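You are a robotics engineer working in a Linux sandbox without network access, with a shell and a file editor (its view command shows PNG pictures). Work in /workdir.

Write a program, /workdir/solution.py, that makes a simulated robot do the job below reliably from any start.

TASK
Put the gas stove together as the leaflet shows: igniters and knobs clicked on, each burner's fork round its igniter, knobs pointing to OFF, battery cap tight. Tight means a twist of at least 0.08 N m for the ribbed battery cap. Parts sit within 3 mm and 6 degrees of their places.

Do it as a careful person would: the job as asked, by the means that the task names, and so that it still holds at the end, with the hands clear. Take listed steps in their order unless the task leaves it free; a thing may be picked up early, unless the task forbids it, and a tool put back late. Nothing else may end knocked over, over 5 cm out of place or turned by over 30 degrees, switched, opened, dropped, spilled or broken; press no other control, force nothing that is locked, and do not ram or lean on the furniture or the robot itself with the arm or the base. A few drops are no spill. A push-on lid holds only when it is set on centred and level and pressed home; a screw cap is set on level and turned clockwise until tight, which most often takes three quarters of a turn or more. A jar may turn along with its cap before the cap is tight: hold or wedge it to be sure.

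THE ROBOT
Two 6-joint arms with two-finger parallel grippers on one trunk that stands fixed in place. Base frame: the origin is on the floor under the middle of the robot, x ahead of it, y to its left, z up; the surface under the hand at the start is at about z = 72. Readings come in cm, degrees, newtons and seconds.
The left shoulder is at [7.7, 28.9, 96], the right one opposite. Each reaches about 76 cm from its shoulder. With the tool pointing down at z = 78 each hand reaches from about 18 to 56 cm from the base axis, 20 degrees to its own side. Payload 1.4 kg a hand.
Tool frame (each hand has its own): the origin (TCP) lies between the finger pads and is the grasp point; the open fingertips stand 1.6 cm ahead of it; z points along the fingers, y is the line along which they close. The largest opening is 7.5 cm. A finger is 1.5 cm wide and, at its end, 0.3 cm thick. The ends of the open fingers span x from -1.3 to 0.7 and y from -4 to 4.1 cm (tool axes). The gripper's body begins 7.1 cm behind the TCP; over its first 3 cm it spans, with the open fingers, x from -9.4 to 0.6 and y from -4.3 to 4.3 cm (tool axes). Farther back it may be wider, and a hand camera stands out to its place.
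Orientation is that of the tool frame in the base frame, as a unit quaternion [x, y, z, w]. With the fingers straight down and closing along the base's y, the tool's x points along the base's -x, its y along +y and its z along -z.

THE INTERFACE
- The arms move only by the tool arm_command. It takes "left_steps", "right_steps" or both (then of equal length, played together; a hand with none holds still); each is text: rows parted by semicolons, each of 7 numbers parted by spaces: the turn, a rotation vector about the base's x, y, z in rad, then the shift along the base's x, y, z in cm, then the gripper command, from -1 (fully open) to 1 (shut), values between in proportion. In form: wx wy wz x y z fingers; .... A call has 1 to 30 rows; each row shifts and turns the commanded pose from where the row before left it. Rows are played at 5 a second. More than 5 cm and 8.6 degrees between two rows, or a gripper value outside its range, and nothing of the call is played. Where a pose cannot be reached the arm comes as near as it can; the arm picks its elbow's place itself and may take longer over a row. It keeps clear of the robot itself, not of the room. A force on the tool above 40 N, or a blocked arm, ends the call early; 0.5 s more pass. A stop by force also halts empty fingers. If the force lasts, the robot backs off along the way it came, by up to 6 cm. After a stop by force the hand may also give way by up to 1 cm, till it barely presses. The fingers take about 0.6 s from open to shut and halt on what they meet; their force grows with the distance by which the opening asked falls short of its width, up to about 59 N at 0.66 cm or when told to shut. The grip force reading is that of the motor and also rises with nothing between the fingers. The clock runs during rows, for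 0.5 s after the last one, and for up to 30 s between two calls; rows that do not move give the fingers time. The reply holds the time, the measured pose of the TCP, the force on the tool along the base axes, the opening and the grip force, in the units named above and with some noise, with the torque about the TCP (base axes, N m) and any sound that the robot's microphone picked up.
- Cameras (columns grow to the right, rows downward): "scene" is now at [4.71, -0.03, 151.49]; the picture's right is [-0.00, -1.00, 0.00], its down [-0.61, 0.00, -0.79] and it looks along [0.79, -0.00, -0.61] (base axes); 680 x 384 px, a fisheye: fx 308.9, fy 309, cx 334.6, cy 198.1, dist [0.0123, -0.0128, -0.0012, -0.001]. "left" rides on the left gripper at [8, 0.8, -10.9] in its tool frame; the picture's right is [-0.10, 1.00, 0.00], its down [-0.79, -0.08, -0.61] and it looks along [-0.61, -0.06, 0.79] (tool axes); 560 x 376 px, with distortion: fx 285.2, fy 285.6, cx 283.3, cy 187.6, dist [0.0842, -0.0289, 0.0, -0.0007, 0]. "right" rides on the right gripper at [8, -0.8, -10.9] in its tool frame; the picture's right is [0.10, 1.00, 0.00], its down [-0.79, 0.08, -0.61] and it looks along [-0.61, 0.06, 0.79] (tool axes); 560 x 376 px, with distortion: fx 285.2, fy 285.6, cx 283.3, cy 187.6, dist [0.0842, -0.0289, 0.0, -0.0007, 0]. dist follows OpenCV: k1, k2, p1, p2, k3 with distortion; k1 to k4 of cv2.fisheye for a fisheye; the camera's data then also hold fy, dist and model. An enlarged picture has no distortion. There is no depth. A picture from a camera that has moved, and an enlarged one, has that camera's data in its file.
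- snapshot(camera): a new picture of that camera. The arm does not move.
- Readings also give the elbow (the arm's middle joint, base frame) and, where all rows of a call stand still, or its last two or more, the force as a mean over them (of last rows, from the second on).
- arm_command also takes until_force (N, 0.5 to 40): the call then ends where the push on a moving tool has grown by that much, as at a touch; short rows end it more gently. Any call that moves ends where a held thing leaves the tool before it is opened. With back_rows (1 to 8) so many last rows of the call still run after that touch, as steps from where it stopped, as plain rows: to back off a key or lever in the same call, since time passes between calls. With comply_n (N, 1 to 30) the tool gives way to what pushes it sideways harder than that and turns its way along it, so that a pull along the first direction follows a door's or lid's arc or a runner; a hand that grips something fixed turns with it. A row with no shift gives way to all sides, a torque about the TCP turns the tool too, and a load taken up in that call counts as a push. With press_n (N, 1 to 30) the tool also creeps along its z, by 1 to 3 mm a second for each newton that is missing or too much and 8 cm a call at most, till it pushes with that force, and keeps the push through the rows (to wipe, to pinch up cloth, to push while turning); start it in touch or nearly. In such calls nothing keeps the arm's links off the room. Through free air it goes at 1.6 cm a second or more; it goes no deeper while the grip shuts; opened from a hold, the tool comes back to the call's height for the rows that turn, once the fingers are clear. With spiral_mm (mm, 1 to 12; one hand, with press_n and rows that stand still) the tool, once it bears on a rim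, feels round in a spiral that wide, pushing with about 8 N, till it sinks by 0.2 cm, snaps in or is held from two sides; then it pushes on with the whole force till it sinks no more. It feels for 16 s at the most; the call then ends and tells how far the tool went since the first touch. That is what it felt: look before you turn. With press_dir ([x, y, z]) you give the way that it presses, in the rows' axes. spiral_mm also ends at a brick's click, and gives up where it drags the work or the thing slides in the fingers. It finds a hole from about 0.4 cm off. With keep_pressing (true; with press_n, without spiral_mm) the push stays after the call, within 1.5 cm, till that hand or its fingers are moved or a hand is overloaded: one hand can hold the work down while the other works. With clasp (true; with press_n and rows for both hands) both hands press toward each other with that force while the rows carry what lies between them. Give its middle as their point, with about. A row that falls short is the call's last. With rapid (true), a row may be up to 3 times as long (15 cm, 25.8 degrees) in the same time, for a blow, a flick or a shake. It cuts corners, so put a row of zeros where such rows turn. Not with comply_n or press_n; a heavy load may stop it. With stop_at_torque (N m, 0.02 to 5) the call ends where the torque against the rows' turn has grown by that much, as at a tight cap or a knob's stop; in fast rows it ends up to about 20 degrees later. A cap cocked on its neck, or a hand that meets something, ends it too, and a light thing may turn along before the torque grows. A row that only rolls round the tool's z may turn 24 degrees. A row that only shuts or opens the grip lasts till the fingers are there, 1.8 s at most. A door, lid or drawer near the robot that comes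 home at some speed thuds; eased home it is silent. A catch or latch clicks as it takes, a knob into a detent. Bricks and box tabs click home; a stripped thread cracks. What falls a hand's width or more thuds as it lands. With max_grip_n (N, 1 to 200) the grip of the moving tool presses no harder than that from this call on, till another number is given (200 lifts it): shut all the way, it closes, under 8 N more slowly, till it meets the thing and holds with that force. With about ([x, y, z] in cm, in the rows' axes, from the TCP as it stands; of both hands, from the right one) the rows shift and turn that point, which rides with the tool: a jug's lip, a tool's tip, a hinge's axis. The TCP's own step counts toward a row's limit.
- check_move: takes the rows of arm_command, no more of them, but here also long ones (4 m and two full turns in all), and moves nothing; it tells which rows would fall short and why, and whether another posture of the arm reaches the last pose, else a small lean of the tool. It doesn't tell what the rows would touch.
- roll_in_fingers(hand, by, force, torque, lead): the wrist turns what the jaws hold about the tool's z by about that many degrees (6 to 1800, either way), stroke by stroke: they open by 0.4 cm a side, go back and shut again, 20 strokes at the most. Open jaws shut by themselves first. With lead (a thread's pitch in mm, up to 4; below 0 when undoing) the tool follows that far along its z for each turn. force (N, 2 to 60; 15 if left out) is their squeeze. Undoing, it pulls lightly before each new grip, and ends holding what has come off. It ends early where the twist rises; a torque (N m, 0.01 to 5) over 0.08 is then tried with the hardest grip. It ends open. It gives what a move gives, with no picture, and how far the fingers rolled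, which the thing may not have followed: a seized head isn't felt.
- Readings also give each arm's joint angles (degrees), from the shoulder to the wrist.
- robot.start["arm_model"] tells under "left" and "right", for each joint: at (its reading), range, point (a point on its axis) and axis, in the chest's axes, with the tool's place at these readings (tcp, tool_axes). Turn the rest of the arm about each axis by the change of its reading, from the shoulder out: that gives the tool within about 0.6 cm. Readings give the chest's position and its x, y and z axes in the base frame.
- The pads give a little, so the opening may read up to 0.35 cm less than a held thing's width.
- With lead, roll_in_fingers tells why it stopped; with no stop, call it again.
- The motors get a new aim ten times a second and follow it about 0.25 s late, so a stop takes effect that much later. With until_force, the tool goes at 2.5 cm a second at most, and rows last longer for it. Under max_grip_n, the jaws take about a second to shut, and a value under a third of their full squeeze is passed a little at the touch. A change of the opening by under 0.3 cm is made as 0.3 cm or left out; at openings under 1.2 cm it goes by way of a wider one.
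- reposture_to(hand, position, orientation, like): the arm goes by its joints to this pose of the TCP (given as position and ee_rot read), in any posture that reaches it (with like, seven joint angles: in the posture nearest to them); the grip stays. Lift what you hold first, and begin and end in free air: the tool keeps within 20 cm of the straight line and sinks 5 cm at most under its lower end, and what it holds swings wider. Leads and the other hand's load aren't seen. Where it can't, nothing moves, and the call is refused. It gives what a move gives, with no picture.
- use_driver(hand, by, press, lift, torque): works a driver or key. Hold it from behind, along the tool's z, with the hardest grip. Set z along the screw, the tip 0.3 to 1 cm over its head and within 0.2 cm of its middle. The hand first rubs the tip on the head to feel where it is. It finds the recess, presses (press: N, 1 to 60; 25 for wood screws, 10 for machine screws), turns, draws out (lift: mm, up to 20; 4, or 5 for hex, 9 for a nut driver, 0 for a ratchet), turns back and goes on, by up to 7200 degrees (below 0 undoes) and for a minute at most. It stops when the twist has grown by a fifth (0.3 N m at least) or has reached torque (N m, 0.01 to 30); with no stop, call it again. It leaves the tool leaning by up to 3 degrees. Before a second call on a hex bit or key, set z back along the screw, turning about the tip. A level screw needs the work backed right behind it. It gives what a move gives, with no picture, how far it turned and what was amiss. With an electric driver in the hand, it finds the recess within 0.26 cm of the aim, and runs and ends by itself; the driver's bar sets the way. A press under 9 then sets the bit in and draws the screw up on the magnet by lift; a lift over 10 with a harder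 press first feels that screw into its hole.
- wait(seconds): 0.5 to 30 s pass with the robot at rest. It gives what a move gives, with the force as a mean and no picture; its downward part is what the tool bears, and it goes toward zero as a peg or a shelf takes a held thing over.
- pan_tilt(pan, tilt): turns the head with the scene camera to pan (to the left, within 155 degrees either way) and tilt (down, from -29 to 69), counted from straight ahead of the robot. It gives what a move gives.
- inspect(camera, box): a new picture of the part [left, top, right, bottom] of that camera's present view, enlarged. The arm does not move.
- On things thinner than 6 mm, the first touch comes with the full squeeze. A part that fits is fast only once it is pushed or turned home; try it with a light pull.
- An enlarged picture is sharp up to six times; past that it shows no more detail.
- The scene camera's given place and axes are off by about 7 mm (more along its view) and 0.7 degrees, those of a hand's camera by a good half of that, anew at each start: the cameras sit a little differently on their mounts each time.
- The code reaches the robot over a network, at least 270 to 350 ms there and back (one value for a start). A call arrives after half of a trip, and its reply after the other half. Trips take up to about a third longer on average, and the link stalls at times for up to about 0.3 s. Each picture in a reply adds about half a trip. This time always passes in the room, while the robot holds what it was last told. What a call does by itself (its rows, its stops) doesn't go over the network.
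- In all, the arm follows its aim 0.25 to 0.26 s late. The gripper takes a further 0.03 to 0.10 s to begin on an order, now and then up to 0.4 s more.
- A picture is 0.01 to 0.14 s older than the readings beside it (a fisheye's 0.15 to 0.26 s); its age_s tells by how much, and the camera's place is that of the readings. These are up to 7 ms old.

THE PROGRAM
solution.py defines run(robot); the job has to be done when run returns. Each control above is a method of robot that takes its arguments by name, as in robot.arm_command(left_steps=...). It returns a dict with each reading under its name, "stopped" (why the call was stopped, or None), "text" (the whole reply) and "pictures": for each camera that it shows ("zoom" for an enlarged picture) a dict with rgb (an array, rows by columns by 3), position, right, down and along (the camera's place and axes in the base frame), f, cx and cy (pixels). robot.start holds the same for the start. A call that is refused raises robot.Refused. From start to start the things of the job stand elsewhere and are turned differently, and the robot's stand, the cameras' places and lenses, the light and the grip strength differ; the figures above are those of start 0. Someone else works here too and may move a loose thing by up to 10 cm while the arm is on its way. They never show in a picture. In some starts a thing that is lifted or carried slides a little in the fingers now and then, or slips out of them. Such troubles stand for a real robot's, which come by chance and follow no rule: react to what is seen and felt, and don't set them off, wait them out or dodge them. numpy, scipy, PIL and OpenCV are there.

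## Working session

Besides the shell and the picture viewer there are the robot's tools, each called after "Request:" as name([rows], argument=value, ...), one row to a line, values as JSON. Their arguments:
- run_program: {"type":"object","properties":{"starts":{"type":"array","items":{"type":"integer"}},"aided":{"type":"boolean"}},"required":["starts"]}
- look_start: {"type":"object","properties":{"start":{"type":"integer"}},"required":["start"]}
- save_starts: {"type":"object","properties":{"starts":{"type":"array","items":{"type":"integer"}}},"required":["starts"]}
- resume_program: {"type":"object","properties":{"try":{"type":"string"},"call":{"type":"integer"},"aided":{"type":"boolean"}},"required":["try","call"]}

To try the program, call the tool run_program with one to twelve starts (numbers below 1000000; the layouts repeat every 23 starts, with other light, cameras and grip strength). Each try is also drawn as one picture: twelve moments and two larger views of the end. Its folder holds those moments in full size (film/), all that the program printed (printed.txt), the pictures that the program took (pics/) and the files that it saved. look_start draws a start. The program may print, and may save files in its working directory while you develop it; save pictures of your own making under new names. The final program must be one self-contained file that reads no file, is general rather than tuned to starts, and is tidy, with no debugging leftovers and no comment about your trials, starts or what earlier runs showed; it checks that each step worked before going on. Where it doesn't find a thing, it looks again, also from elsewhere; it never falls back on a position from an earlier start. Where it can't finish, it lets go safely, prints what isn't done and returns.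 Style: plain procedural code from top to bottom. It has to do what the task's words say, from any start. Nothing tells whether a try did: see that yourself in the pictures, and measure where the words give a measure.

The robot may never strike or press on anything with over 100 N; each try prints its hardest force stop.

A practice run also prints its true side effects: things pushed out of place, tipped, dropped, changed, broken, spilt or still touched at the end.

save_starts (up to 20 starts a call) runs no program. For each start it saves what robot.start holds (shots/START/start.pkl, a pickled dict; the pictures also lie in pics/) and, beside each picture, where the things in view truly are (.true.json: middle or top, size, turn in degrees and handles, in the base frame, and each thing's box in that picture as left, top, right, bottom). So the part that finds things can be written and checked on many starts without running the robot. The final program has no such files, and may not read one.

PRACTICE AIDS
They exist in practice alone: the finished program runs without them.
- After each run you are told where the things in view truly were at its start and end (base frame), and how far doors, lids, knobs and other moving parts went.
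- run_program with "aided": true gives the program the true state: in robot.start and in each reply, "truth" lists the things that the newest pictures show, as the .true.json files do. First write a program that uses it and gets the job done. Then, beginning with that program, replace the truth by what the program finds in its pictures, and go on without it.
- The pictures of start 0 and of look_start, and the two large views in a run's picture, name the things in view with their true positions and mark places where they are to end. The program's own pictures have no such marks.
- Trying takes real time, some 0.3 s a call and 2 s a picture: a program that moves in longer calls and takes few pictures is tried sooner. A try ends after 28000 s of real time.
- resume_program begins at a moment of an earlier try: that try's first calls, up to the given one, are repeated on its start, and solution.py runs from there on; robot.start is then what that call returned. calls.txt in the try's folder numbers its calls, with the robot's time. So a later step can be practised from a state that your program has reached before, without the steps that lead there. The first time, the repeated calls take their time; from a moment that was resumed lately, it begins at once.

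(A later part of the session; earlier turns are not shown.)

```bash
cd /workdir; cat src/i_handle.py
```

```text
# ---------------------------------------------------------------- measuring parts

def picture_of(arm, kind, T, margin):
    r, h = SHAPES[kind]['radius'], SHAPES[kind]['height']
    corners = apply(T, [(x, y, z) for x, y in ((r, 0), (-r, 0), (0, r), (0, -r)) for z in (0, h)])
    return hand_picture(arm, corners if r < 4 else None, margin)


def look_at_thing(job, arm, thing, doubt, least=.45):
    """Measure where a loose thing stands. Tells whether the hand's camera confirms at least that share of it."""
    kind = thing['kind']
    picture = picture_of(arm, kind, thing['pose'], 18 + 25 * np.sqrt(doubt[3, 3] + doubt[4, 4]))
    others = [(SHAPES[other['kind']], other['pose']) for other in job['things']
              if other['kind'] == 'rack' or other is not thing and length((other['pose'] - thing['pose'])[:3, 3]) < 14]
    others += [(SHAPES[arm['held']['kind']], held_pose(arm))] if arm['held'] else []
    if doubt[2, 2] > 25:
        T, share, doubt = fit_thing(picture, kind, thing['pose'], doubt, others)
    else:
        T, share, doubt = fit_pose(picture, SHAPES[kind], thing['pose'], doubt, others)
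    note('thing', kind, share, twist_of(T @ inverse(thing['pose']), T[:3, 3]), T[2, 3] - TABLE)  # dev
    keep('thing', picture, [(kind, T)])  # dev
    if share > least:
        thing.update(pose=T, doubt=doubt)
    return share > least


def held_pose(arm):
    return tool_pose(arm) @ arm['held']['in_hand']


def look_at_held(arm):
    """Measure how a part sits in the fingers: about as it was gripped, unless it has plainly slid between the pads."""
    held = arm['held']
    picture, tool = picture_of(arm, held['kind'], held_pose(arm), 25), tool_pose(arm)
    firm, axes = spread(1.3, 1.3, 1, .18, .18, .05 if held['rests'] else .12), np.kron(np.eye(2), tool[:3, :3])
    expected, T, share = held_pose(arm), None, 0
    for swing, slide in ((0, 0), (6, .3), (18, .4)):
        if share < .8:
            doubt = firm + axes @ spread(swing / 6, swing, swing / 6, slide, 0, slide) @ axes.T
            pose, confirmed, _ = fit_pose(picture, SHAPES[held['kind']], expected, doubt, pivot=apply(tool, PAD))
            note('held', confirmed, twist_of(inverse(tool) @ pose @ inverse(held['in_hand']), PAD))  # dev
            if confirmed > share + .12 + swing / 200 and length(twist_of(pose @ inverse(expected), apply(tool, PAD))[3:]) < 1.2:
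                T, share = pose, confirmed
    keep('held', picture, [(held['kind'], expected), (held['kind'], expected if T is None else T)])  # dev
    if share > .45:
        held['in_hand'] = inverse(tool) @ T
    return share > .45


def look_at_stove(job, arm, extra=()):
    """The stove's pose as this hand's camera has it now, or None if it is not there."""
    picture, tool, held = hand_picture(arm), tool_pose(arm), arm['held']
    others = standing(job) + list(extra) + ([(SHAPES[held['kind']], held_pose(arm))] if held else [])
    T, share, _ = fit_pose(picture, SHAPES['stove'], job['stove'], spread(.4, .4, .7, .3, .3, .2), others, tool[:3, 3])
    note('stove', share, twist_of(T @ inverse(job['stove']), tool[:3, 3]), np.sqrt(np.diag(_)) * 10)  # dev
    keep('stove', picture, [('stove', T)] + ([(held['kind'], held_pose(arm))] if held else []))  # dev
    return T if share > .42 else None


def seat_pose(job, arm, seat):
    stove = look_at_stove(job, arm)
    if stove is None:
        job['stale'] = True
        raise Setback('the stove is not where it was')
    return stove @ seat


def look_at_seat(job, arm, kind, seat):
    """Whether a part that was let go sits on its seat."""
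    stove = look_at_stove(job, arm, [(SHAPES[kind], job['stove'] @ seat)])
    stove = job['stove'] if stove is None else stove
    picture = picture_of(arm, kind, stove @ seat, 25)
    others = [(SHAPES[other], stove @ place) for other, place in job['seated']] + [(SHAPES['stove'], stove)]
    T, share, _ = fit_pose(picture, SHAPES[kind], stove @ seat, spread(2, 2, 3, .08, .08, .4), others)
    miss = twist_of(inverse(stove) @ T @ inverse(seat), seat[:3, 3])
    note('seated', kind, share, miss)  # dev
    note('   truth', true_of(job['stove'] @ seat, kind))  # dev
    keep('seated', picture, [('stove', stove), (kind, T)])  # dev
    return share > .52 and length(miss[3:]) < .4 and length(miss[:2]) < 5


# ---------------------------------------------------------------- taking and putting

def holds(arm, part):
    return abs(arm['width'] - part['width'] + .15) < min(.45, part['width'] / 2)


def reach_under(arm, T):
    """Slide the open fingers along their length onto a drip ring's flange."""
    for _ in range(3):
        short = (inverse(tool_pose(arm)) @ T)[2, 3]
        note('short', short)  # dev
        if short < .15:
            return
        glide(arm, straight(arm, T @ frame(UP * (.15 if short > 1 else .3))), .4)
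        settle(arm, T, PAD, .2, along=T[:3, 2], pulses=4)


def come_down(arm, T, rests=False):
    """Bring the open fingers the last bit of the way, from just above a pose."""
    settle(arm, T, PAD, .15)
    above = lambda: apply(tool_pose(arm), PAD)[2] - apply(T, PAD)[2]
    if rests:
        touch_down(arm, above(), PAD)
    for least in () if rests else (.25, .35, .35):
        if above() > least:
            lower_by_shoulder(arm, above(), PAD, .7)


def find_nearby(job, arm, thing, *tries):
    """Look for a thing round where it should be. Each try gives the doubt in its turn and place, and the share to be seen."""
    kind = thing['kind']
    lean, height = (1.2, .3) if kind == 'drip ring' or fallen(thing['pose']) else (.4, .15)
    turns = SHAPES[kind]['period'] or fallen(thing['pose'])
    if not any(look_at_thing(job, arm, thing, spread(lean, lean, yaw if turns else .01, shift, shift, height), least)
               for yaw, shift, least in tries):
        lose(job, thing)
        raise Setback(f'the {kind} is not where it was')


def come_over(job, plan):
    """Bring the hand over the plan's thing. Tells whether it stands as the plan has it."""
    arm, thing, part, G = (plan[key] for key in ('arm', 'thing', 'part', 'grasp'))
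    planned, slack = thing['pose'], 3 if 'doubt' in thing else 1
    make_room(job, arm)
    if not arm['held']:
        set_opening(arm, part['width'] + part['play'])
    travel(arm, hovering(thing['kind'], part, planned @ G))
    find_nearby(job, arm, thing, (7, .7, .45), (20, 1.6, .6))
    return (length(thing['pose'][:2, 3] - planned[:2, 3]) < .8 * slack and can_reach(arm, thing['pose'] @ G, 0)
            and abs(yaw_of(thing['pose'] @ inverse(planned))) < 4 * slack)


def close_on(job, arm, thing, part, G):
    """Look at a thing from close by, bring the fingers round it and shut them."""
    kind, ring = thing['kind'], thing['kind'] == 'drip ring'
    glide(arm, straight(arm, backed(kind, thing['pose'] @ G, 1.4)), 2) if ring else poise(arm, thing['pose'] @ G, PAD)
    if not any(look_at_thing(job, arm, thing, thing['doubt'] + spread(.2, .2, .01, shift, shift, height))
               for shift, height in ((.08, .15 if ring else .06), (.7, .3))):
        raise Setback(f'the {kind} is not seen well')
    T = thing['pose'] @ G
    if not can_reach(arm, T, 0):
        raise Setback(f'the {kind} stands farther off than it seemed to')
    reach_under(arm, T) if ring else come_down(arm, T, part['rests'])
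    note('down', twist_of(tool_pose(arm) @ inverse(T), T[:3, 3]), arm['force'])  # dev
    if length(apply(tool_pose(arm), PAD) - apply(T, PAD)) > .9:
        raise Setback(f'the fingers do not get round the {kind}')
    squeeze(arm, part['grip'])


def take(job, plan):
    """Grip the plan's thing and lift it. A drip ring that feels thick is held by a corner only, and is taken farther round."""
    arm, thing, part, G = (plan[key] for key in ('arm', 'thing', 'part', 'grasp'))
    kind = thing['kind']
    close_on(job, arm, thing, part, G)
    if kind == 'drip ring' and arm['width'] > .715:
        note('thick', arm['width'])  # dev
        open_to(arm, part['width'] + part['play'])
        glide(arm, straight(arm, backed(kind, tool_pose(arm), 2)), 2)
        fingers, boxes = finger_points(part['width'] + part['play'], True), obstacles(job, thing)
        thing['pose'] = min((thing['pose'] @ upright((0, 0, 0), yaw) for yaw in (11, -11)),
                            key=lambda T: posture_cost(arm, T @ G, fingers, T[2, 3], boxes, 1.5))
        close_on(job, arm, thing, part, G)
    gap = apply(tool_pose(arm), NIBS)[:, 2].min() - thing['pose'][2, 3] - part['tip']
    in_hand = inverse(tool_pose(arm)) @ raised(thing['pose'], gap * part['rests'])
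    note('gripped', arm['width'], twist_of(in_hand @ G, PAD), 'gap', gap)  # dev
    in_hand[1, 3] -= apply(in_hand, apply(G, PAD))[1]
    if not holds(arm, part):
        raise Setback(f'the {kind} is not in the fingers')
    arm['held'] = dict(part, kind=kind, thing=thing, in_hand=in_hand, gripped=in_hand, depth=G[2, 3], clicked=False)
    job['things'] = [other for other in job['things'] if other is not thing]
    job['slots'] = [slot for slot in job['slots'] if slot != thing.get('slot')]
    glide(arm, straight(arm, raised(tool_pose(arm), 3)), 1.5)


def drag(job, plan):
    """Lay the hook over the plan's thing, pull, and look where the thing has gone."""
    arm, thing, tip = plan['arm'], plan['thing'], plan['hook'][:3, 3]
    poise(arm, thing['pose'] @ plan['grasp'], tip)
    look_at_thing(job, arm, thing, thing['doubt'] + spread(.2, .2, .01, .15, .15, .06))
    start = thing['pose'] @ plan['grasp']
    settle(arm, raised(start, .9), tip, .2, along=(start @ plan['hook'])[:3, 2], pulses=4)
    low = lowest(thing['kind'], thing['pose']) + plan['low']
    note('hook', twist_of(tool_pose(arm) @ inverse(start), apply(start, tip)))  # dev
    lower_by_shoulder(arm, apply(tool_pose(arm), tip)[2] - low, tip, .7)
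    note('hook low', twist_of(tool_pose(arm) @ inverse(start), apply(start, tip)), apply(tool_pose(arm), tip)[2] - low)  # dev
    keep('hook', hand_picture(arm), [(thing['kind'], thing['pose'])])  # dev
    glide(arm, straight(arm, frame(plan['pull'] + UP * (low - apply(start, tip)[2])) @ start), .7)
    note('dragged', twist_of(tool_pose(arm) @ inverse(start), apply(start, tip)), apply(tool_pose(arm), tip)[2] - low, arm['force'])  # dev
    thing['pose'] = frame(plan['pull']) @ thing['pose']
    keep('hook', hand_picture(arm), [(thing['kind'], thing['pose'])])  # dev
    glide(arm, straight(arm, frame(UP * 5 - plan['pull'] / 8) @ tool_pose(arm)), 1.5)
    find_nearby(job, arm, thing, (20, 1.2, .6), (20, 2.5, .6))


def slide(job, plan):
    """Set the held rod into the plan's bezel, slide it along the table, and look where it has gone."""
    arm, thing = plan['arm'], plan['thing']
    start = thing['pose'] @ plan['grasp']
    settle(arm, start, arm['held']['in_hand'][:3, 3], .2, along=UP, pulses=4)
    for goal in (start, frame(plan['pull']) @ start):
        glide(arm, straight(arm, goal), .7)
        note('slide', twist_of(tool_pose(arm) @ inverse(goal), held_pose(arm)[:3, 3]), arm['force'])  # dev
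        keep('hook', hand_picture(arm), [(thing['kind'], thing['pose'])])  # dev
    thing['pose'] = frame(.9 * plan['pull']) @ thing['pose']
    glide(arm, straight(arm, raised(tool_pose(arm), 5)), 1.5)
    find_nearby(job, arm, thing, (0, .7, .6), (0, 2.5, .6))


def rake_in(job, arm):
    """With the held battery as a hook, pull the things on this arm's side to where they can be gripped."""
    arm['rakes'] -= 1
    for _ in range(10):
        things = awkward_things(job, arm)
        if things and look_at_held(arm):
            ways = [(plan_slide(job, thing, arm), slide) if cramped(job, thing) else (plan_drag(job, thing, arm), drag) for thing in things]
            plan, pull = min(ways, key=lambda way: way[0]['cost'])
            note('rake', plan['cost'], plan.get('dev'), plan.get('pull'))  # dev
            if plan['cost'] < BLOCKED:
                if come_over(job, plan):
                    pull(job, plan)
                continue
        break
    arm['rakes'] = 0


def let_go(arm):
    kind = arm['held']['kind']
    open_to(arm, arm['held']['width'] + min(arm['held']['play'], 1.2))
    if arm['name'] in arm['unsure']:
        renew_aim(arm, (backed(kind, arm['read'], 3) - arm['read'])[:3, 3])
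    else:
        glide(arm, straight(arm, backed(kind, tool_pose(arm), 3.5)), 2)


def height_over(arm, goal):
    return held_pose(arm)[2, 3] - goal[2, 3]


def check_hold(job, arm, seat):
    """Look at the held part, and put it back if it has slid too far to be brought level to its seat."""
    held = arm['held']
    seen, slid = look_at_held(arm), length(turn_of(held['in_hand'][:3, :3] @ held['gripped'][:3, :3].T))
    if 'slot' not in held['thing'] and not (seen and slid < 10 and can_reach(arm, job['stove'] @ seat @ inverse(held['in_hand']), .5)):
        set_down(job, arm, held['thing']['pose'])
        raise Setback(f"the {held['kind']} has slid in the fingers")


def set_down(job, arm, end):
    """Set the held thing on a free place. If it hangs askew, it comes level as it touches."""
    held = arm['held']
    hand = end @ inverse(held['gripped'])
    hang = lowest(held['kind'], end) - lowest(held['kind'], hand @ held['in_hand'])
    travel(arm, raised(hand, 1 + max(hang, 0)))
    touch_down(arm, tool_pose(arm)[2, 3] - hand[2, 3], held['gripped'][:3, 3])
    T = tool_pose(arm) @ held['gripped']
    R = turn(UP * yaw_of(T @ inverse(end))) @ end[:3, :3]
    job['things'].append(dict(kind=held['kind'], pose=frame((*T[:2, 3], end[2, 3]), R)))
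    let_go(arm)


def push_home(arm):
    """Push the held part straight down, briefly and harder each time. Tells whether it has clicked."""
    held, q = arm['held'], arm['q']
    for force in range(held['push'], 33, 4):
        if not held['clicked']:
            push = yielding(arm, q, -UP * force, held['in_hand'][:3, 3])
            try:
                play(arm, [q + push * share for share in (.3, .65, 1, 1, .5, 0)])
            except Setback:
                break
            report(arm, DEV['goal'], f'pushed {force}', True)  # dev
    return held['clicked']


def enter(job, arm, seat, rim, passed):
    """Lower the held part past a rim, and click it on if it is of that kind. Where it lands on the rim, that touch
    tells how far it is from the camera, and the next try is aimed anew. Gives the seat's pose."""
    held, shape = arm['held'], SHAPES[arm['held']['kind']]
    goal = seat_pose(job, arm, seat)
    for nudge in ((0, 0), (0, 0), (.2, 0), (-.2, 0), (0, .15), (0, -.15), (.4, 0), (-.4, 0)):
        aside = frame(turn(UP * heading(arm, goal[:3, 3])) @ (*nudge, 0))
        aim, point = raised(aside @ goal, rim) @ inverse(held['in_hand']), held['in_hand'][:3, 3]
        if height_over(arm, goal) > rim + 1 or lean_of(inverse(goal) @ held_pose(arm)) > 4:
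            poise(arm, aim, point)
        if settle(arm, aim, point, held['aim'], min(1, 4 / shape['radius']) if shape['period'] else 99) > .5:
            note('far off')  # dev
            glide(arm, straight(arm, raised(tool_pose(arm), 1.5)), 1.5)
            continue
        report(arm, goal, 'aimed', True)  # dev
        lower_by_shoulder(arm, height_over(arm, goal) - rim + .75, point, 2.5)
        goal = seat_pose(job, arm, seat)
        if passed < height_over(arm, goal) < rim - .1:
            lower_by_shoulder(arm, .5, point, 2.5)
        report(arm, goal, 'entered', True)  # dev
        DEV['goal'] = goal  # dev
        inside = height_over(arm, goal) < passed and length((held_pose(arm) - goal)[:2, 3]) < .7
        if held['clicked'] or inside and (not held['push'] or push_home(arm)):
            return goal
        if height_over(arm, goal) >= passed or held['push']:
            ray = apply(tool_pose(arm), point) - apply(tool_pose(arm), arm['mount'][:3, 3])
            farther = np.clip(.85 * (rim - height_over(arm, goal)) / ray[2], -.04, .04)
            held['in_hand'] = frame(tool_pose(arm)[:3, :3].T @ ray * farther) @ held['in_hand']
        if arm['name'] in arm['unsure']:
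            renew_aim(arm, UP)
        glide(arm, straight(arm, raised(tool_pose(arm), 2)), 1.5)
        check_hold(job, arm, seat)
    raise Setback(f"the {held['kind']} does not go into its place")


def stroke_poses(job, arm):
    """The poses, by their turn from the present one, through which the hand can turn the held cap clockwise."""
    axis, start, boxes = held_pose(arm)[:3, 3], tool_pose(arm), obstacles(job)
    radial, fingers = wrap(heading(arm, axis) - yaw_of(start) - 180), finger_points(5, False)
    poses = {yaw: twist(np.r_[0, 0, yaw, 0, 0, 0], axis) @ start for yaw in radial + np.arange(80, -81, -8)}
    runs = [{}]
    for yaw, T in poses.items():
        if posture_cost(arm, raised(T, -.8), fingers, TABLE + TOP + 2, boxes, 2.6) < BLOCKED:
            runs[-1][yaw] = T
        else:
            runs.append({})
    return max(runs, key=len)


def screw_home(job, arm):
    """Turn the held cap clockwise, stroke by stroke, until it meets a twist well over the one asked, and a harder one
    early in the next stroke. Well short of the thread's end, it must meet that in several strokes."""
    held, poses, turned, stops = arm['held'], stroke_poses(job, arm), 0, 0
    stroke = [T for yaw, T in poses.items() if yaw < -5]
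    for _ in range(40 if len(poses) > 3 else 0):
        start, met = None, False
        try:
            if not arm['held']:
                first, *stroke = [raised(T, -.8) for T in poses.values()]
                if arm['name'] in arm['unsure']:
                    renew_aim(arm)
                glide(arm, straight(arm, first), 7)
                come_down(arm, first)
                note('regrip', twist_of(tool_pose(arm) @ inverse(first), apply(first, PAD)))  # dev
                squeeze(arm, held['grip'])
                arm['held'] = held
            if stroke and holds(arm, held):
                start = tool_pose(arm)
                glide(arm, [angles_for(arm, T)[0] for T in stroke], 7, -UP * 2, PAD, stop_at_torque=.18 if stops else .12)
        except Setback as trouble:
            met = 'torque' in str(trouble)
        if start is not None:
            angle = abs(wrap(yaw_of(start) - yaw_of(tool_pose(arm))))
            turned, stops = turned + angle, (stops * (angle < 40) + 1) * met
            note('stroke', angle, turned, stops, arm['torque'], arm['force'], arm['width'])  # dev
        if stops > (1 if turned > THREAD - 120 else 3):
            return
        open_to(arm, 5)
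    raise Setback('the battery cap does not get tight')


def put(job, arm, seat):
    """Bring the held part to its seat, fasten it and let go. Tells whether it sits right; one that does not
    and only lies on its seat is gripped again."""
    held, kind = arm['held'], arm['held']['kind']
    travel(arm, raised(job['stove'] @ seat, held['hover']) @ inverse(held['in_hand']))
    check_hold(job, arm, seat)
    for rim, passed in held['rims']:
        goal = enter(job, arm, seat, rim, passed)
    drop = height_over(arm, goal) - held['stop']
    if drop > .5 and not held['push']:
        glide(arm, straight(arm, raised(tool_pose(arm), -drop)), .7, -UP * 2, held['in_hand'][:3, 3])
        report(arm, goal, 'lowered', True)  # dev
    if kind == 'battery cap':
        screw_home(job, arm)
    released = tool_pose(arm)
    let_go(arm)
    if look_at_seat(job, arm, kind, seat):
        return True
    glide(arm, [drawn_in(arm, raised(tool_pose(arm), 5))])
    seated = look_at_seat(job, arm, kind, seat)
    if seated or held['push'] or kind in ('drip ring', 'battery cap'):
        return seated
    set_opening(arm, held['width'] + held['play'])
    poise(arm, released, PAD)
    come_down(arm, released)
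    squeeze(arm, held['grip'])
    arm['held'] = held
    raise Setback(f'the {kind} does not sit right')
```

```bash
cd /workdir/dev; ls ../runs/044_start10/ | tr '\n' ' '; python show.py 44_start10 4 480 $(ls ../runs/044_start10/ | grep '^k0' | cut -c2-5 | awk '$1>=146 && $1<=210 {print $1+0}' | uniq | tr '\n' ' ')
```

```text
calls.pkl calls.txt film film.png k0013_1.pkl k0013_2.pkl k0013_3.pkl k0015_4.pkl k0017_5.pkl k0019_6.pkl k0021_7.pkl k0023_8.pkl k0025_9.pkl k0029_10.pkl k0031_11.pkl k0033_12.pkl k0035_13.pkl k0039_14.pkl k0041_15.pkl k0043_16.pkl k0045_17.pkl k0047_18.pkl k0049_19.pkl k0051_20.pkl k0059_21.pkl k0060_22.pkl k0070_23.pkl k0076_24.pkl k0077_25.pkl k0079_26.pkl k0081_27.pkl k0088_28.pkl k0089_29.pkl k0093_30.pkl k0099_31.pkl k0100_32.pkl k0102_33.pkl k0104_34.pkl k0111_35.pkl k0112_36.pkl k0117_37.pkl k0122_38.pkl k0123_39.pkl k0125_40.pkl k0127_41.pkl k0134_42.pkl k0135_43.pkl k0140_44.pkl k0145_45.pkl k0146_46.pkl k0148_47.pkl k0150_48.pkl k0156_49.pkl k0165_50.pkl k0167_51.pkl k0173_52.pkl k0179_53.pkl k0181_54.pkl k0187_55.pkl k0189_56.pkl k0190_57.pkl k0194_58.pkl k0199_59.pkl k0200_60.pkl k0202_61.pkl k0204_62.pkl k0208_63.pkl k0214_64.pkl k0216_65.pkl k0223_66.pkl k0224_67.pkl k0229_68.pkl k0233_69.pkl k0234_70.pkl k0240_71.pkl k0240_72.pkl k0240_73.pkl k0242_74.pkl k0244_75.pkl k0246_76.pkl k0248_77.pkl k0250_78.pkl k0256_79.pkl k0256_80.pkl k0256_81.pkl k0258_82.pkl k0260_83.pkl k0262_84.pkl k0264_85.pkl k0266_86.pkl k0272_87.pkl k0272_88.pkl k0272_89.pkl k0274_90.pkl k0276_91.pkl k0278_92.pkl k0280_93.pkl k0282_94.pkl k0288_95.pkl k0288_96.pkl k0288_97.pkl k0290_98.pkl k0292_99.pkl k0294_100.pkl k0296_101.pkl k0298_102.pkl k0304_103.pkl k0304_104.pkl k0304_105.pkl k0306_106.pkl k0308_107.pkl k0310_108.pkl k0312_109.pkl k0314_110.pkl notes.txt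 pics printed.txt solution.py state0047.pkl state0077.pkl state0100.pkl state0123.pkl state0146.pkl state0200.pkl state0234.pkl state0315.pkl 
```

View /tmp/m.png

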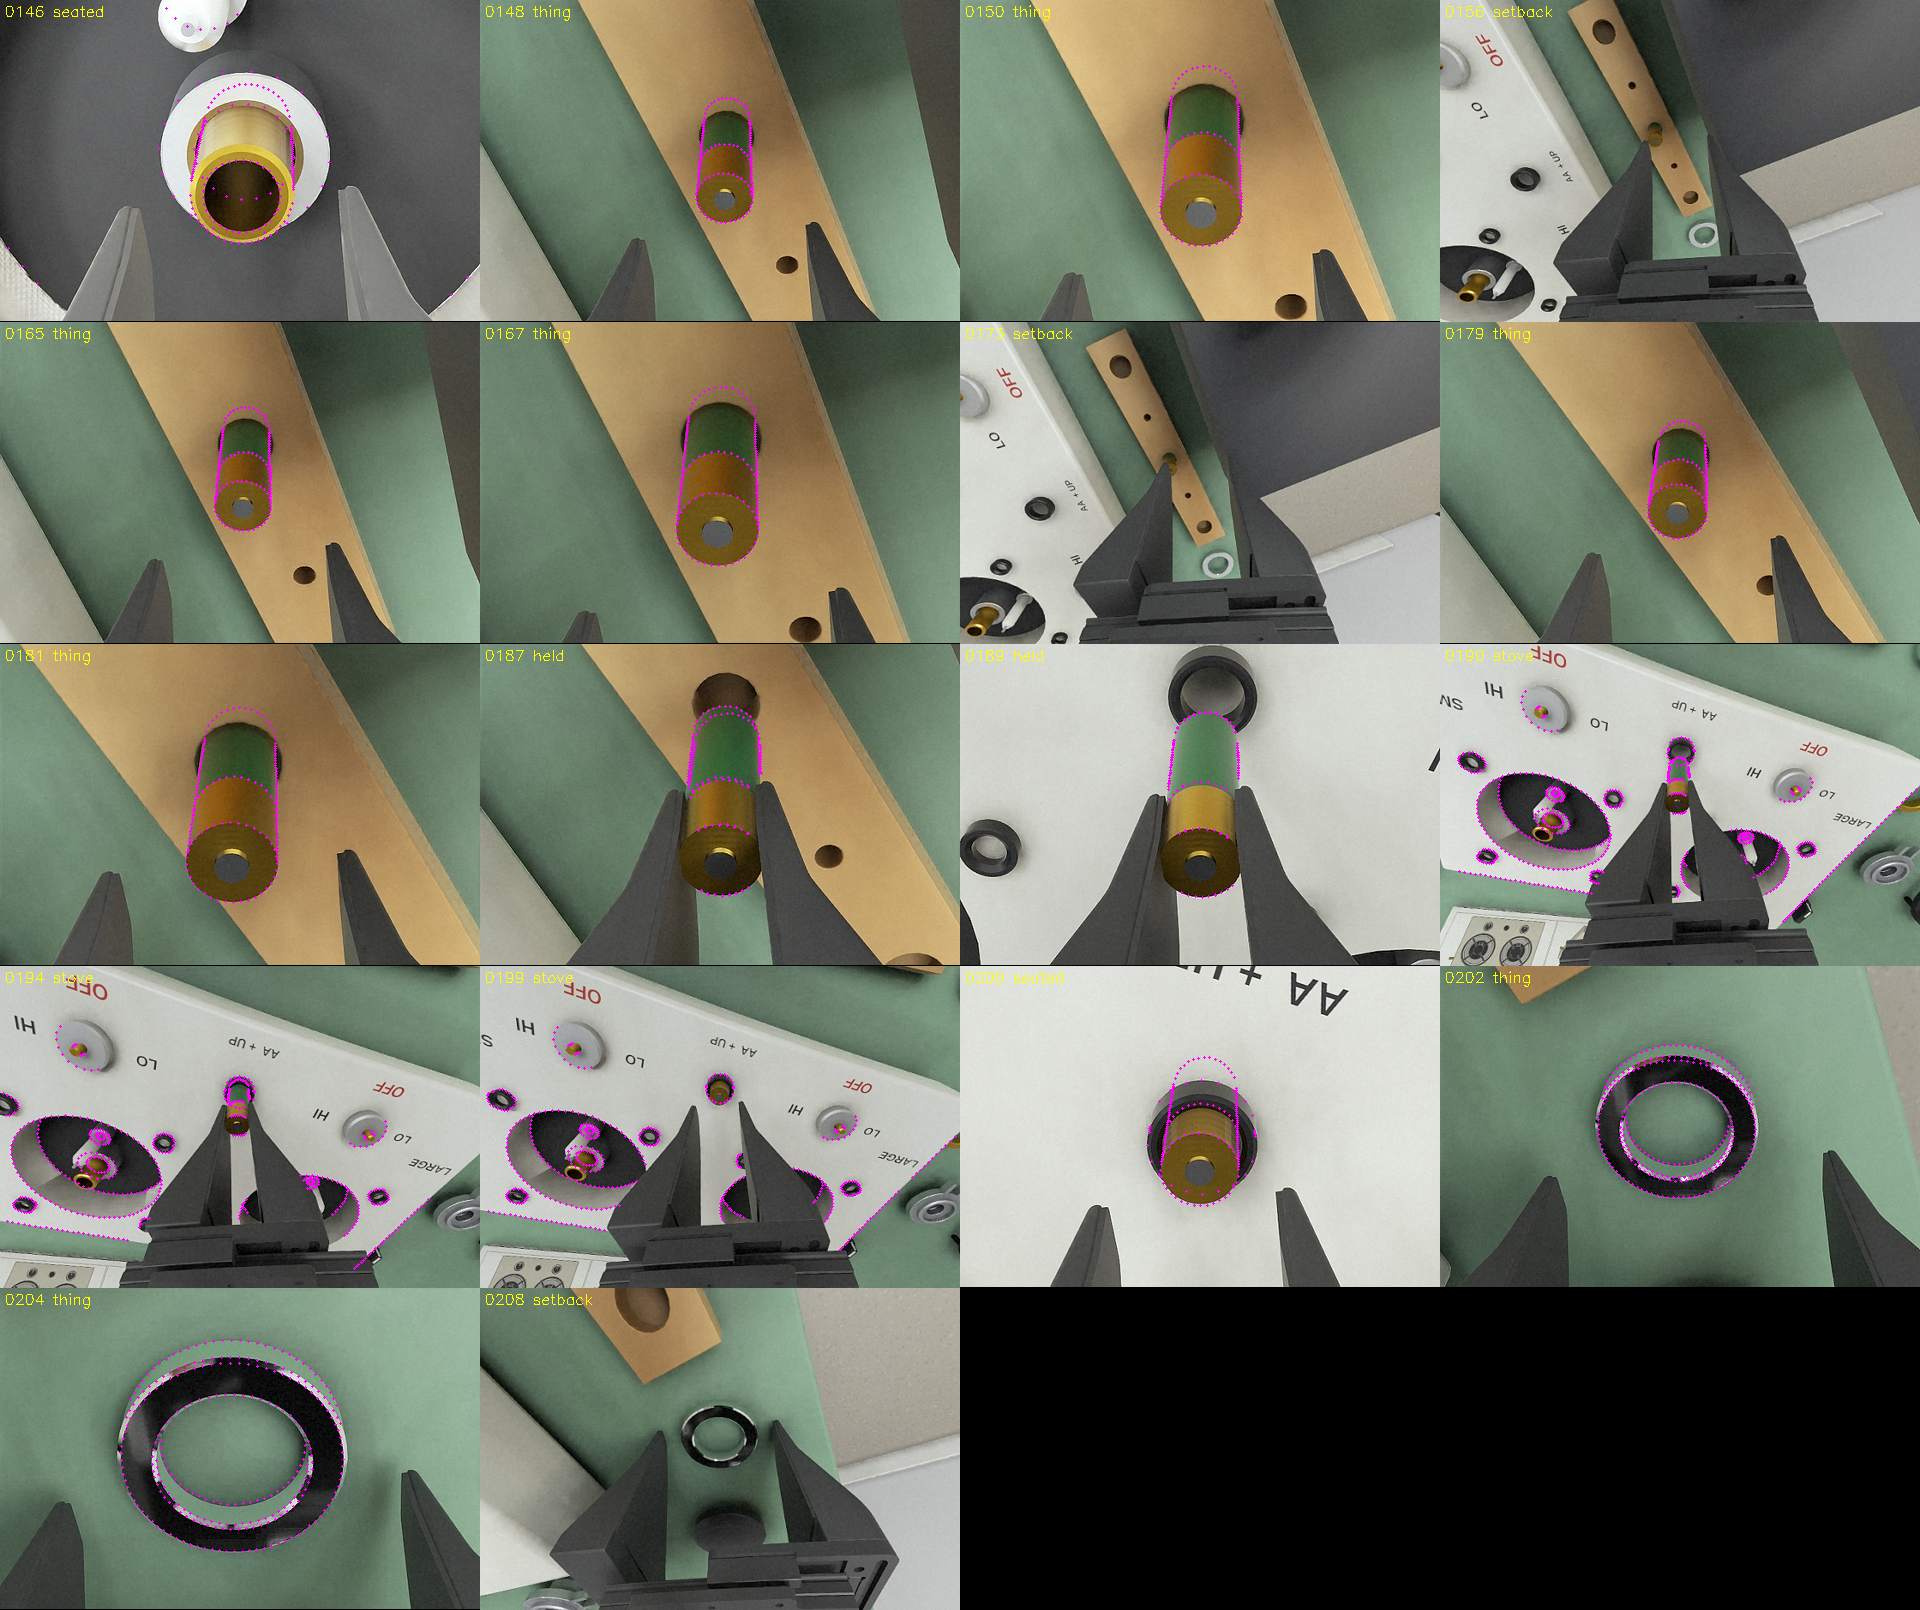

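```bash
cd /workdir; cat src/f_arm.py; sed -n '148,158p' runs/044_start10/calls.txt | cut -c1-420; dev/log.sh 44_start10 150 156 3;  dev/log.sh 44_start10 181 184 3; dev/log.sh 44_start10 204 208 3
```

```text
# ---------------------------------------------------------------- arms

UPPER_ARM, FOREARM, WRIST_LINK, ELBOW_BEND = 26.4, 25.225, 7.4, 13.77
WRIST = np.array([-4.4, 0, -16.63])
LOWEST, HIGHEST = np.array([-148, -88, 16, -84, 2, -118]), np.array([173, 118, 175, 84, 178, 118])
PARKED = np.array([-85., 0, 97, 82, 90, 0])
PLATFORM = np.array([16.3, 41.5, 83.5])
# Per joint: stiffness in N cm a radian, how far it trails a moving command, and how far it sags.
STIFFNESS = 100 * np.array([80, 80, 80, 13, 13, 13])
LAG, SAG = np.array([.4, 1.45, .8, 1., .8, .78]), np.array([0, .33, .15, 0, 0, 0])
SHOULDER = np.eye(6)[1]
# How a wrist joint answers a short pulse: the size at which it starts to move, and its share of the rest.
PULSE_START, PULSE_GAIN = np.array([1.35, 1.35, 1.1]), .4


def forward(side, q):
    """The tool's pose at these joint angles."""
    heading = turn(UP * -side * q[0])
    pitches = np.radians([q[1], q[1] + q[2] - ELBOW_BEND, q[1] + q[2] + q[3]])
    links = np.array([UPPER_ARM, FOREARM, WRIST_LINK])
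    wrist = (6, 30 * side, 96) + heading @ (2 + links @ np.sin(pitches), 0, links @ np.cos(pitches))
    R = heading @ Rotation.from_euler('YXZ', [q[1] + q[2] + q[3], side * (90 - q[4]), -side * q[5]], True).as_matrix()
    return frame(wrist - R @ WRIST, R)


def backward(side, T):
    """The joint angles for a pose of the tool, and the length of arm left to spare."""
    wrist = apply(T, WRIST) - (6, 30 * side, 96)
    heading = np.degrees(np.arctan2(wrist[1], wrist[0]))
    pitch, swing, roll = Rotation.from_matrix(turn(UP * -heading) @ T[:3, :3]).as_euler('YXZ', True)
    out = length(wrist[:2]) - 2 - WRIST_LINK * np.sin(np.radians(pitch))
    up = wrist[2] - WRIST_LINK * np.cos(np.radians(pitch))
    bend = np.arccos(np.clip((out ** 2 + up ** 2 - UPPER_ARM ** 2 - FOREARM ** 2) / (2 * UPPER_ARM * FOREARM), -1, 1))
    shoulder = np.degrees(np.arctan2(out, up) - np.arctan2(FOREARM * np.sin(bend), UPPER_ARM + FOREARM * np.cos(bend)))
    elbow = np.degrees(bend) + ELBOW_BEND
    q = np.array([-side * heading, shoulder, elbow, pitch % 360 - shoulder - elbow, 90 - side * swing, -side * roll])
    return q, UPPER_ARM + FOREARM - np.hypot(out, up)


def tool_pose(arm, q=None, errors=None):
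    """Where the tool truly is at these readings, by the arm's calibrated errors."""
    q, errors = arm['q'] if q is None else q, arm['errors'] if errors is None else errors
    sag = errors[18:] * (np.sin(np.radians([q[1], q[1] + q[2], q[1] + q[2] + q[3]])) - (.8, .8, .4))
    T = forward(arm['side'], q + errors[6:12] + np.r_[0, sag, 0, 0])
    return twist(errors[:6], np.array([55., 0, TABLE])) @ T @ twist(errors[12:18])


def angles_for(arm, T):
    """The readings at which the tool truly has this pose, and the length of arm left to spare."""
    read = T
    for _ in range(3):
        q, spare = backward(arm['side'], read)
        read = forward(arm['side'], q) @ inverse(tool_pose(arm, q)) @ T
    return backward(arm['side'], read)


def clear_of_body(T):
    """Whether the gripper and its camera keep the distance that the robot wants from its own platform and shoulders."""
    corners = [(x, y, z) for x in (-9.4, -4.4, .6) for y in (-6.5, 6.5) for z in (-4.6, -7.3, -10)]
    points = np.abs(apply(T, [(8, 0, -10.9), *corners]))
    gaps = length(np.maximum(points - PLATFORM, 0))
    return gaps[0] > 3.2 and gaps.min() > .7 and length(points[:, :2] - (6, 30)).min() > 9.6


def feasible(arm, q):
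    """An arm that is folded tightly follows its commands badly, so that counts as a limit too."""
    return (q > LOWEST + 4).all() and (q < HIGHEST - 4).all() and q[2] < 154 and clear_of_body(forward(arm['side'], q))


def can_reach(arm, T, margin):
    q, spare = angles_for(arm, T)
    return spare > margin and feasible(arm, q)


def heading(arm, point):
    return np.degrees(np.arctan2(point[1] - 30 * arm['side'], point[0] - 6))


def jacobian(arm, q, point):
    """Turn and shift of a point of the tool for a degree of each joint."""
    T = forward(arm['side'], q)
    return np.array([twist_of(forward(arm['side'], q + dq) @ inverse(T), apply(T, point)) for dq in .01 * np.eye(6)]).T * 100


def yielding(arm, q, force, point):
    """How far the commands must lie beyond the joints for this point of the tool to exert a force."""
    return np.degrees(np.degrees(jacobian(arm, q, point)[3:].T @ force) / STIFFNESS)


def take_readings(arm, reply):
    name = arm['name']
    T = frame(reply[name + '_position'], Rotation.from_quat(reply[name + '_ee_rot']).as_matrix())
    arm.update(read=T, q=backward(arm['side'], T)[0], width=reply[name + '_width'], stopped=reply.get('stopped'))
    if arm['held'] and 'snap' in str(reply.get('heard')):
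        arm['held']['clicked'] = True
    arm.update(force=np.array(reply[name + '_wrist_force']), torque=np.array(reply[name + '_wrist_torque']))  # dev


def load_offset(arm, q):
    held = arm['held']
    return yielding(arm, q, UP * held['weight'], held['in_hand'][:3, 3]) - SAG if held else -SAG


def bearing(arm):
    """The command that keeps the arm and its load where they are."""
    return forward(arm['side'], arm['q'] + load_offset(arm, arm['q']))


def renew_aim(arm, shift=np.zeros(3)):
    """Shift clear and give the arm a command that is known exactly, as it is not for either arm after a stop."""
    robot, name, shift = arm['robot'], arm['name'], shift + (bearing(arm) - arm['read'])[:3, 3]
    shift -= turn(UP * heading(arm, arm['read'][:3, 3]))[:, 0] * np.clip(1 - backward(arm['side'], frame(shift) @ arm['read'])[1], 0, 2)
    rows = [' '.join(f'{value:.4f}' for value in (0, 0, 0, *shift * share, arm['grip'])) for share in (0, 0, .25, .25, .25, .25)]
    take_readings(arm, robot.arm_command(**{name + '_steps': ';'.join(rows)}))
    T = bearing(arm)
    try:
        take_readings(arm, robot.reposture_to(hand=name, position=list(T[:3, 3]),
                                              orientation=list(Rotation.from_matrix(T[:3, :3]).as_quat())))
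        arm['unsure'].discard(name)
    except robot.Refused as refusal:
        print(f'The {name} arm keeps its old command: {refusal}')
    arm.update(aim=T, aim_q=backward(arm['side'], T)[0])


def play(arm, commands, **options):
    """Command these joint angles, a row each, with rows in between where a step is too long."""
    rows = []
    for goal in commands:
        start, goal = arm['aim_q'], np.clip(goal, LOWEST, HIGHEST)
        for count in range(1, 99):
            poses = [arm['aim']] + [forward(arm['side'], q) for q in np.linspace(start, goal, count + 1)[1:]]
            steps = np.array([twist_of(b @ inverse(a), a[:3, 3]) for a, b in zip(poses, poses[1:])])
            if length(steps[:, :3]).max() < 8.4 and length(steps[:, 3:]).max() < 4.8:
                break
        rows += [' '.join(f'{value:.6f}' for value in (*np.radians(step[:3]), *step[3:], arm['grip'])) for step in steps]
        arm.update(aim=poses[-1], aim_q=goal)
    for first in range(0, len(rows), 30):
        reply = arm['robot'].arm_command(**{arm['name'] + '_steps': ';'.join(rows[first:first + 30])}, **options)
        take_readings(arm, reply)
        if reply['stopped']:
            note('STOP', reply['stopped'])  # dev
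            arm.update(aim=arm['read'], aim_q=arm['q'])
            arm['unsure'].update(SIDE)
            raise Setback(reply['stopped'])


def lead(change):
    """What a command must add to a change of the joints to make up for their friction."""
    return LAG * np.clip(change / .3, -1, 1)


def glide(arm, waypoints, speed=4., force=np.zeros(3), point=np.zeros(3), **options):
    """Move through these joint angles at about `speed` cm a row, against a force that grows on the way."""
    path = [arm['q']]
    for goal in waypoints:
        a, b = forward(arm['side'], path[-1]), forward(arm['side'], goal)
        way = max(length(b[:3, 3] - a[:3, 3]), np.abs(goal - path[-1]).max() * .6)
        path += list(np.linspace(path[-1], goal, int(way / speed) + 2)[1:])
    leads = [lead(path[min(k + 3, len(path) - 1)] - path[max(k - 3, 0)]) for k in range(1, len(path))]
    push = yielding(arm, path[-1], force, point)
    commands = [q + leads[k] + load_offset(arm, q) + push * (k + 1) / len(leads) for k, q in enumerate(path[1:])]
    # An arm that rests far from its command counts as blocked, so under a heavy load the lead is taken off in time.
    far = length((forward(arm['side'], commands[-1]) - forward(arm['side'], path[-1]))[:3, 3]) > 6
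    play(arm, commands + [commands[-1], commands[-1] - far * leads[-1]], **options)
    note('glide', arm['name'], reach_of(arm), leads[-1], arm['q'] - path[-1], level=4)  # dev


def straight(arm, T):
    """Joint angles along the straight line from where the tool is to a pose."""
    here = tool_pose(arm)
    change = twist_of(T @ inverse(here), here[:3, 3])
    count = int(max(length(change[3:]) / 3, length(change[:3]) / 8)) + 1
    return [angles_for(arm, twist(change * (k + 1) / count, here[:3, 3]) @ here)[0] for k in range(count)]


def drawn_in(arm, T):
    """Joint angles for a pose, brought nearer if the arm would be almost straight, where it moves unsurely."""
    outward = turn(UP * heading(arm, T[:3, 3]))[:, 0]
    return angles_for(arm, frame(-outward * max(1.5 - angles_for(arm, T)[1], 0)) @ T)[0]


def level_way(arm, start, end):
    """Joint angles that swing the tool round the shoulder from one pose to another and keep its load level."""
    swing = lambda angle: twist(np.r_[0, 0, angle, 0, 0, 0], np.array([6., 30 * arm['side'], 0]))
    a, b = heading(arm, start[:3, 3]), heading(arm, end[:3, 3])
    first = swing(-a) @ start
    short = twist_of(swing(-b) @ end @ inverse(first), first[:3, 3])
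    long = np.r_[short[:3] * (1 - 360 / (length(short[:3]) + 1e-6)), short[3:]]
    shares = np.linspace(0, 1, int(max(abs(b - a), length(short[:3]), 2 * length(short[3:])) / 12) + 2)
    ways = [[drawn_in(arm, swing(a + (b - a) * t) @ twist(change * t, first[:3, 3]) @ first) for t in shares]
            for change in ([short, long] if length(short[:3]) > 120 else [short])]
    return min(ways, key=lambda way: np.abs(np.diff(way, axis=0)).sum())[1:-1]


def follow(arm, way):
    """Glide along a way and see that the arm arrives. Where it had to give way, its command is no longer known."""
    glide(arm, way)
    if np.abs(arm['q'] - way[-1]).max() > 4.5:
        note('ASTRAY', arm['q'] - way[-1], level=0)  # dev
        renew_aim(arm)
        glide(arm, way[-1:])
    if length((arm['read'] - forward(arm['side'], way[-1]))[:3, 3]) > 3:
        raise Setback(f"the {arm['name']} arm does not get where it is sent")


def travel(arm, T):
    """Go to a pose: straight up, across at a height that clears everything, and straight down."""
    if arm['name'] in arm['unsure']:
        renew_aim(arm)
    here = tool_pose(arm)
    level = TABLE + TOP + 8.5 + (max(arm['held']['depth'], 1.6) if arm['held'] else 1.6)
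    if length(T[:2, 3] - here[:2, 3]) < 2.5 and length(turn_of(T[:3, :3] @ here[:3, :3].T)) < 12:
        return follow(arm, straight(arm, T))
    up, down = ([raised(pose, rise) for rise in np.arange(0, max(level - pose[2, 3], 0) + 2.5, 3)] for pose in (here, T))
    across = level_way(arm, up[-1], down[-1]) if arm['held'] else []
    follow(arm, [drawn_in(arm, pose) for pose in up[1:]] + across + [drawn_in(arm, pose) for pose in down[::-1]])


def park(arm):
    if np.abs(arm['q'] - PARKED).max() > 10:
        if arm['name'] in arm['unsure']:
            renew_aim(arm)
        here = tool_pose(arm)
        way = [drawn_in(arm, raised(here, rise)) for rise in np.arange(3, TABLE + 20 - here[2, 3], 3)]
        follow(arm, way + [np.r_[(2 * arm['q'][0] + PARKED[0]) / 3, PARKED[1:]], PARKED])


def make_room(job, arm=None):
    """Park every arm but this one."""
    for other in job['arms'].values():
        if other is not arm:
            park(other)


def pulse(arm, change):
    """Shift the wrist's joints by less than their friction allows a steady command to: by one short push each."""
    q, sense = arm['q'], ((change < 0).astype(int), np.arange(3))
    rest = q + load_offset(arm, q)
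    push = np.sign(change) * (arm['pulse'][sense] + np.abs(change) / PULSE_GAIN)
    play(arm, [rest, rest + np.r_[0, 0, 0, push * min(1, 8 / length(push))], rest])
    moved = (arm['q'] - q)[3:] + (np.sum((arm['q'] - q)[1:3]), 0, 0)
    short = (change - moved) * np.sign(change) / PULSE_GAIN
    arm['pulse'][sense] += np.clip(.6 * short + .15 * (np.abs(moved) < .06), -.6, .6) * (change != 0)
    arm['pulse'] = np.clip(arm['pulse'], PULSE_START - 1, PULSE_START + 1.2)
    note('pulse', change, moved, level=3)  # dev
    return moved


def poise(arm, T, point):
    """Go to where the shoulder alone can lower a point of the tool to where the pose T has it."""
    q = angles_for(arm, T)[0]
    glide(arm, straight(arm, tool_pose(arm, q + SHOULDER * .9 / jacobian(arm, q, point)[5, 1])), 2)
    height = apply(tool_pose(arm), point)[2] - apply(T, point)[2]
    if height < .4:
        lower_by_shoulder(arm, height - .9, point, 0.)


def settle(arm, T, point, sideways, turning=99., along=None, pulses=9):
    """Aim a point of the tool, by pulses of the wrist, so that lowering the shoulder (or else a move along
    the given direction) brings it to where the pose T has it. Gives the miss that is left."""
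    stuck = 0
    for _ in range(pulses):
        here, J = tool_pose(arm), jacobian(arm, arm['q'], point)
        miss = twist_of(T @ inverse(here), apply(here, point))
        way = J[:, 1] if along is None else np.r_[0, 0, 0, along]
        off = length(np.cross(miss[3:], way[3:])) / length(way[3:])
        first = 2 if abs(miss[2]) > turning else 3
        if off < sideways and first == 3 or stuck > 2:
            break
        change = np.zeros(3)
        change[:5 - first] = np.linalg.solve(np.c_[way, J[:, 3:8 - first]][first:], miss[first:])[1:]
        change *= (np.abs(change) * length(J[3:, 3:].T) > .5 * sideways) | (first == 2)
        if not 0 < np.abs(change).max() < 12:
            break
        stuck = stuck + 1 if length(pulse(arm, change * min(1, 1.6 / np.abs(change).max()))) < .08 else 0
    note('settled', _, 'off', off, 'dz', miss[5], 'turn', miss[:3], level=2)  # dev
    return off


def lower_by_shoulder(arm, drop, point, force=1.5):
    """Lower a point of the tool while friction holds all other joints still. Gives how far it sank."""
    q, height = arm['q'], apply(tool_pose(arm), point)[2]
    change = SHOULDER * (np.sign(drop) * LAG[1] - drop / jacobian(arm, q, point)[5, 1]) + yielding(arm, q, -UP * force, point)
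    play(arm, [q + load_offset(arm, q) + change * share for share in (.6, .85, 1, 1)])
    note('lower', drop, height - apply(tool_pose(arm), point)[2], force, reach_of(arm), level=3)  # dev
    return height - apply(tool_pose(arm), point)[2]


def touch_down(arm, drop, point):
    """Lower a point of the tool until it rests on what is expected about that far below."""
    for expected in (max(drop, 0), 0):
        if lower_by_shoulder(arm, expected + .55, point) < expected + .3:
            return


def set_opening(arm, opening):
    arm['grip'] = round(float(np.clip(1 - opening / 3.75, -1, 1)), 4)


def open_to(arm, opening):
    """Open the fingers, with the arm left at rest where it is."""
    arm['held'] = None
    play(arm, [arm['q']])
    set_opening(arm, opening)
    play(arm, [arm['aim_q']] * 2)


def rise_clear(arm):
    """After a setback, take the hand up from where it is. Empty fingers open a little and draw back first."""
    if not arm['held']:
        set_opening(arm, max(arm['width'] + 1.2, 3.75 * (1 - arm['grip'])))
        renew_aim(arm, -2.5 * arm['read'][:3, 2])
    renew_aim(arm, UP * 4)


def squeeze(arm, force):
    arm['grip'] = 1
    play(arm, [arm['aim_q']], max_grip_n=force)
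    play(arm, [arm['aim_q']] * 2)


148 316.3 s inspect
149 317.9 s arm_command
150 318.3 s inspect
151 320.1 s arm_command
152 321.7 s arm_command
153 323.0 s arm_command
154 324.4 s arm_command
155 326.5 s arm_command
156 327.0 s snapshot
157 329.5 s arm_command
158 330.6 s reposture_to
150 thing battery 0.90 [0.34,-0.09,-0.,-0.,0.04,-0.01] 0.52
151 pulse [-1.6,-0.,0.] [2.6,0.04,0.23]
152 pulse [-1.6,-0.,0.] [2.7,-0.12,-0.2]
152 settled 2 off 5.87 dz -8.31 turn [4.02,-3.41,0.33]
153 lower 8.31 0.51 0.70 16.10
154 lower 7.80 -1.34 0.70 16.27
155 lower 9.14 -0.85 0.70 16.34
155 down [-11.22,10.88,-0.46,-1.97,-1.94,9.97] [-0.5,-0.7,0.5]
155 SETBACK the fingers do not get round the battery
181 thing battery 0.95 [-0.01,-0.26,-0.,0.12,-0.04,0.02] 0.51
182 pulse [0.,-0.57,0.] [0.14,-0.38,0.]
182 settled 1 off 0.08 dz -0.83 turn [-1.86,2.07,-0.03]
183 lower 0.83 0.89 0.70 19.23
183 down [-0.24,0.02,0.07,-0.16,-0.02,-0.06] [-2.3,-1.6,2.3]
204 thing bezel 0.90 [-0.09,0.04,0.,0.05,-0.05,0.04] 0.10
205 pulse [0.45,-0.,0.] [0.18,0.14,0.11]
206 pulse [0.35,-0.4,0.] [0.45,-0.53,-0.01]
206 settled 2 off 0.04 dz -1.04 turn [-1.28,0.95,0.01]
207 STOP stopped in row 4 (left hand): the force on the tool passed its limit at 40 N
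207 SETBACK stopped in row 4 (left hand): the force on the tool passed its limit at 40 N
```

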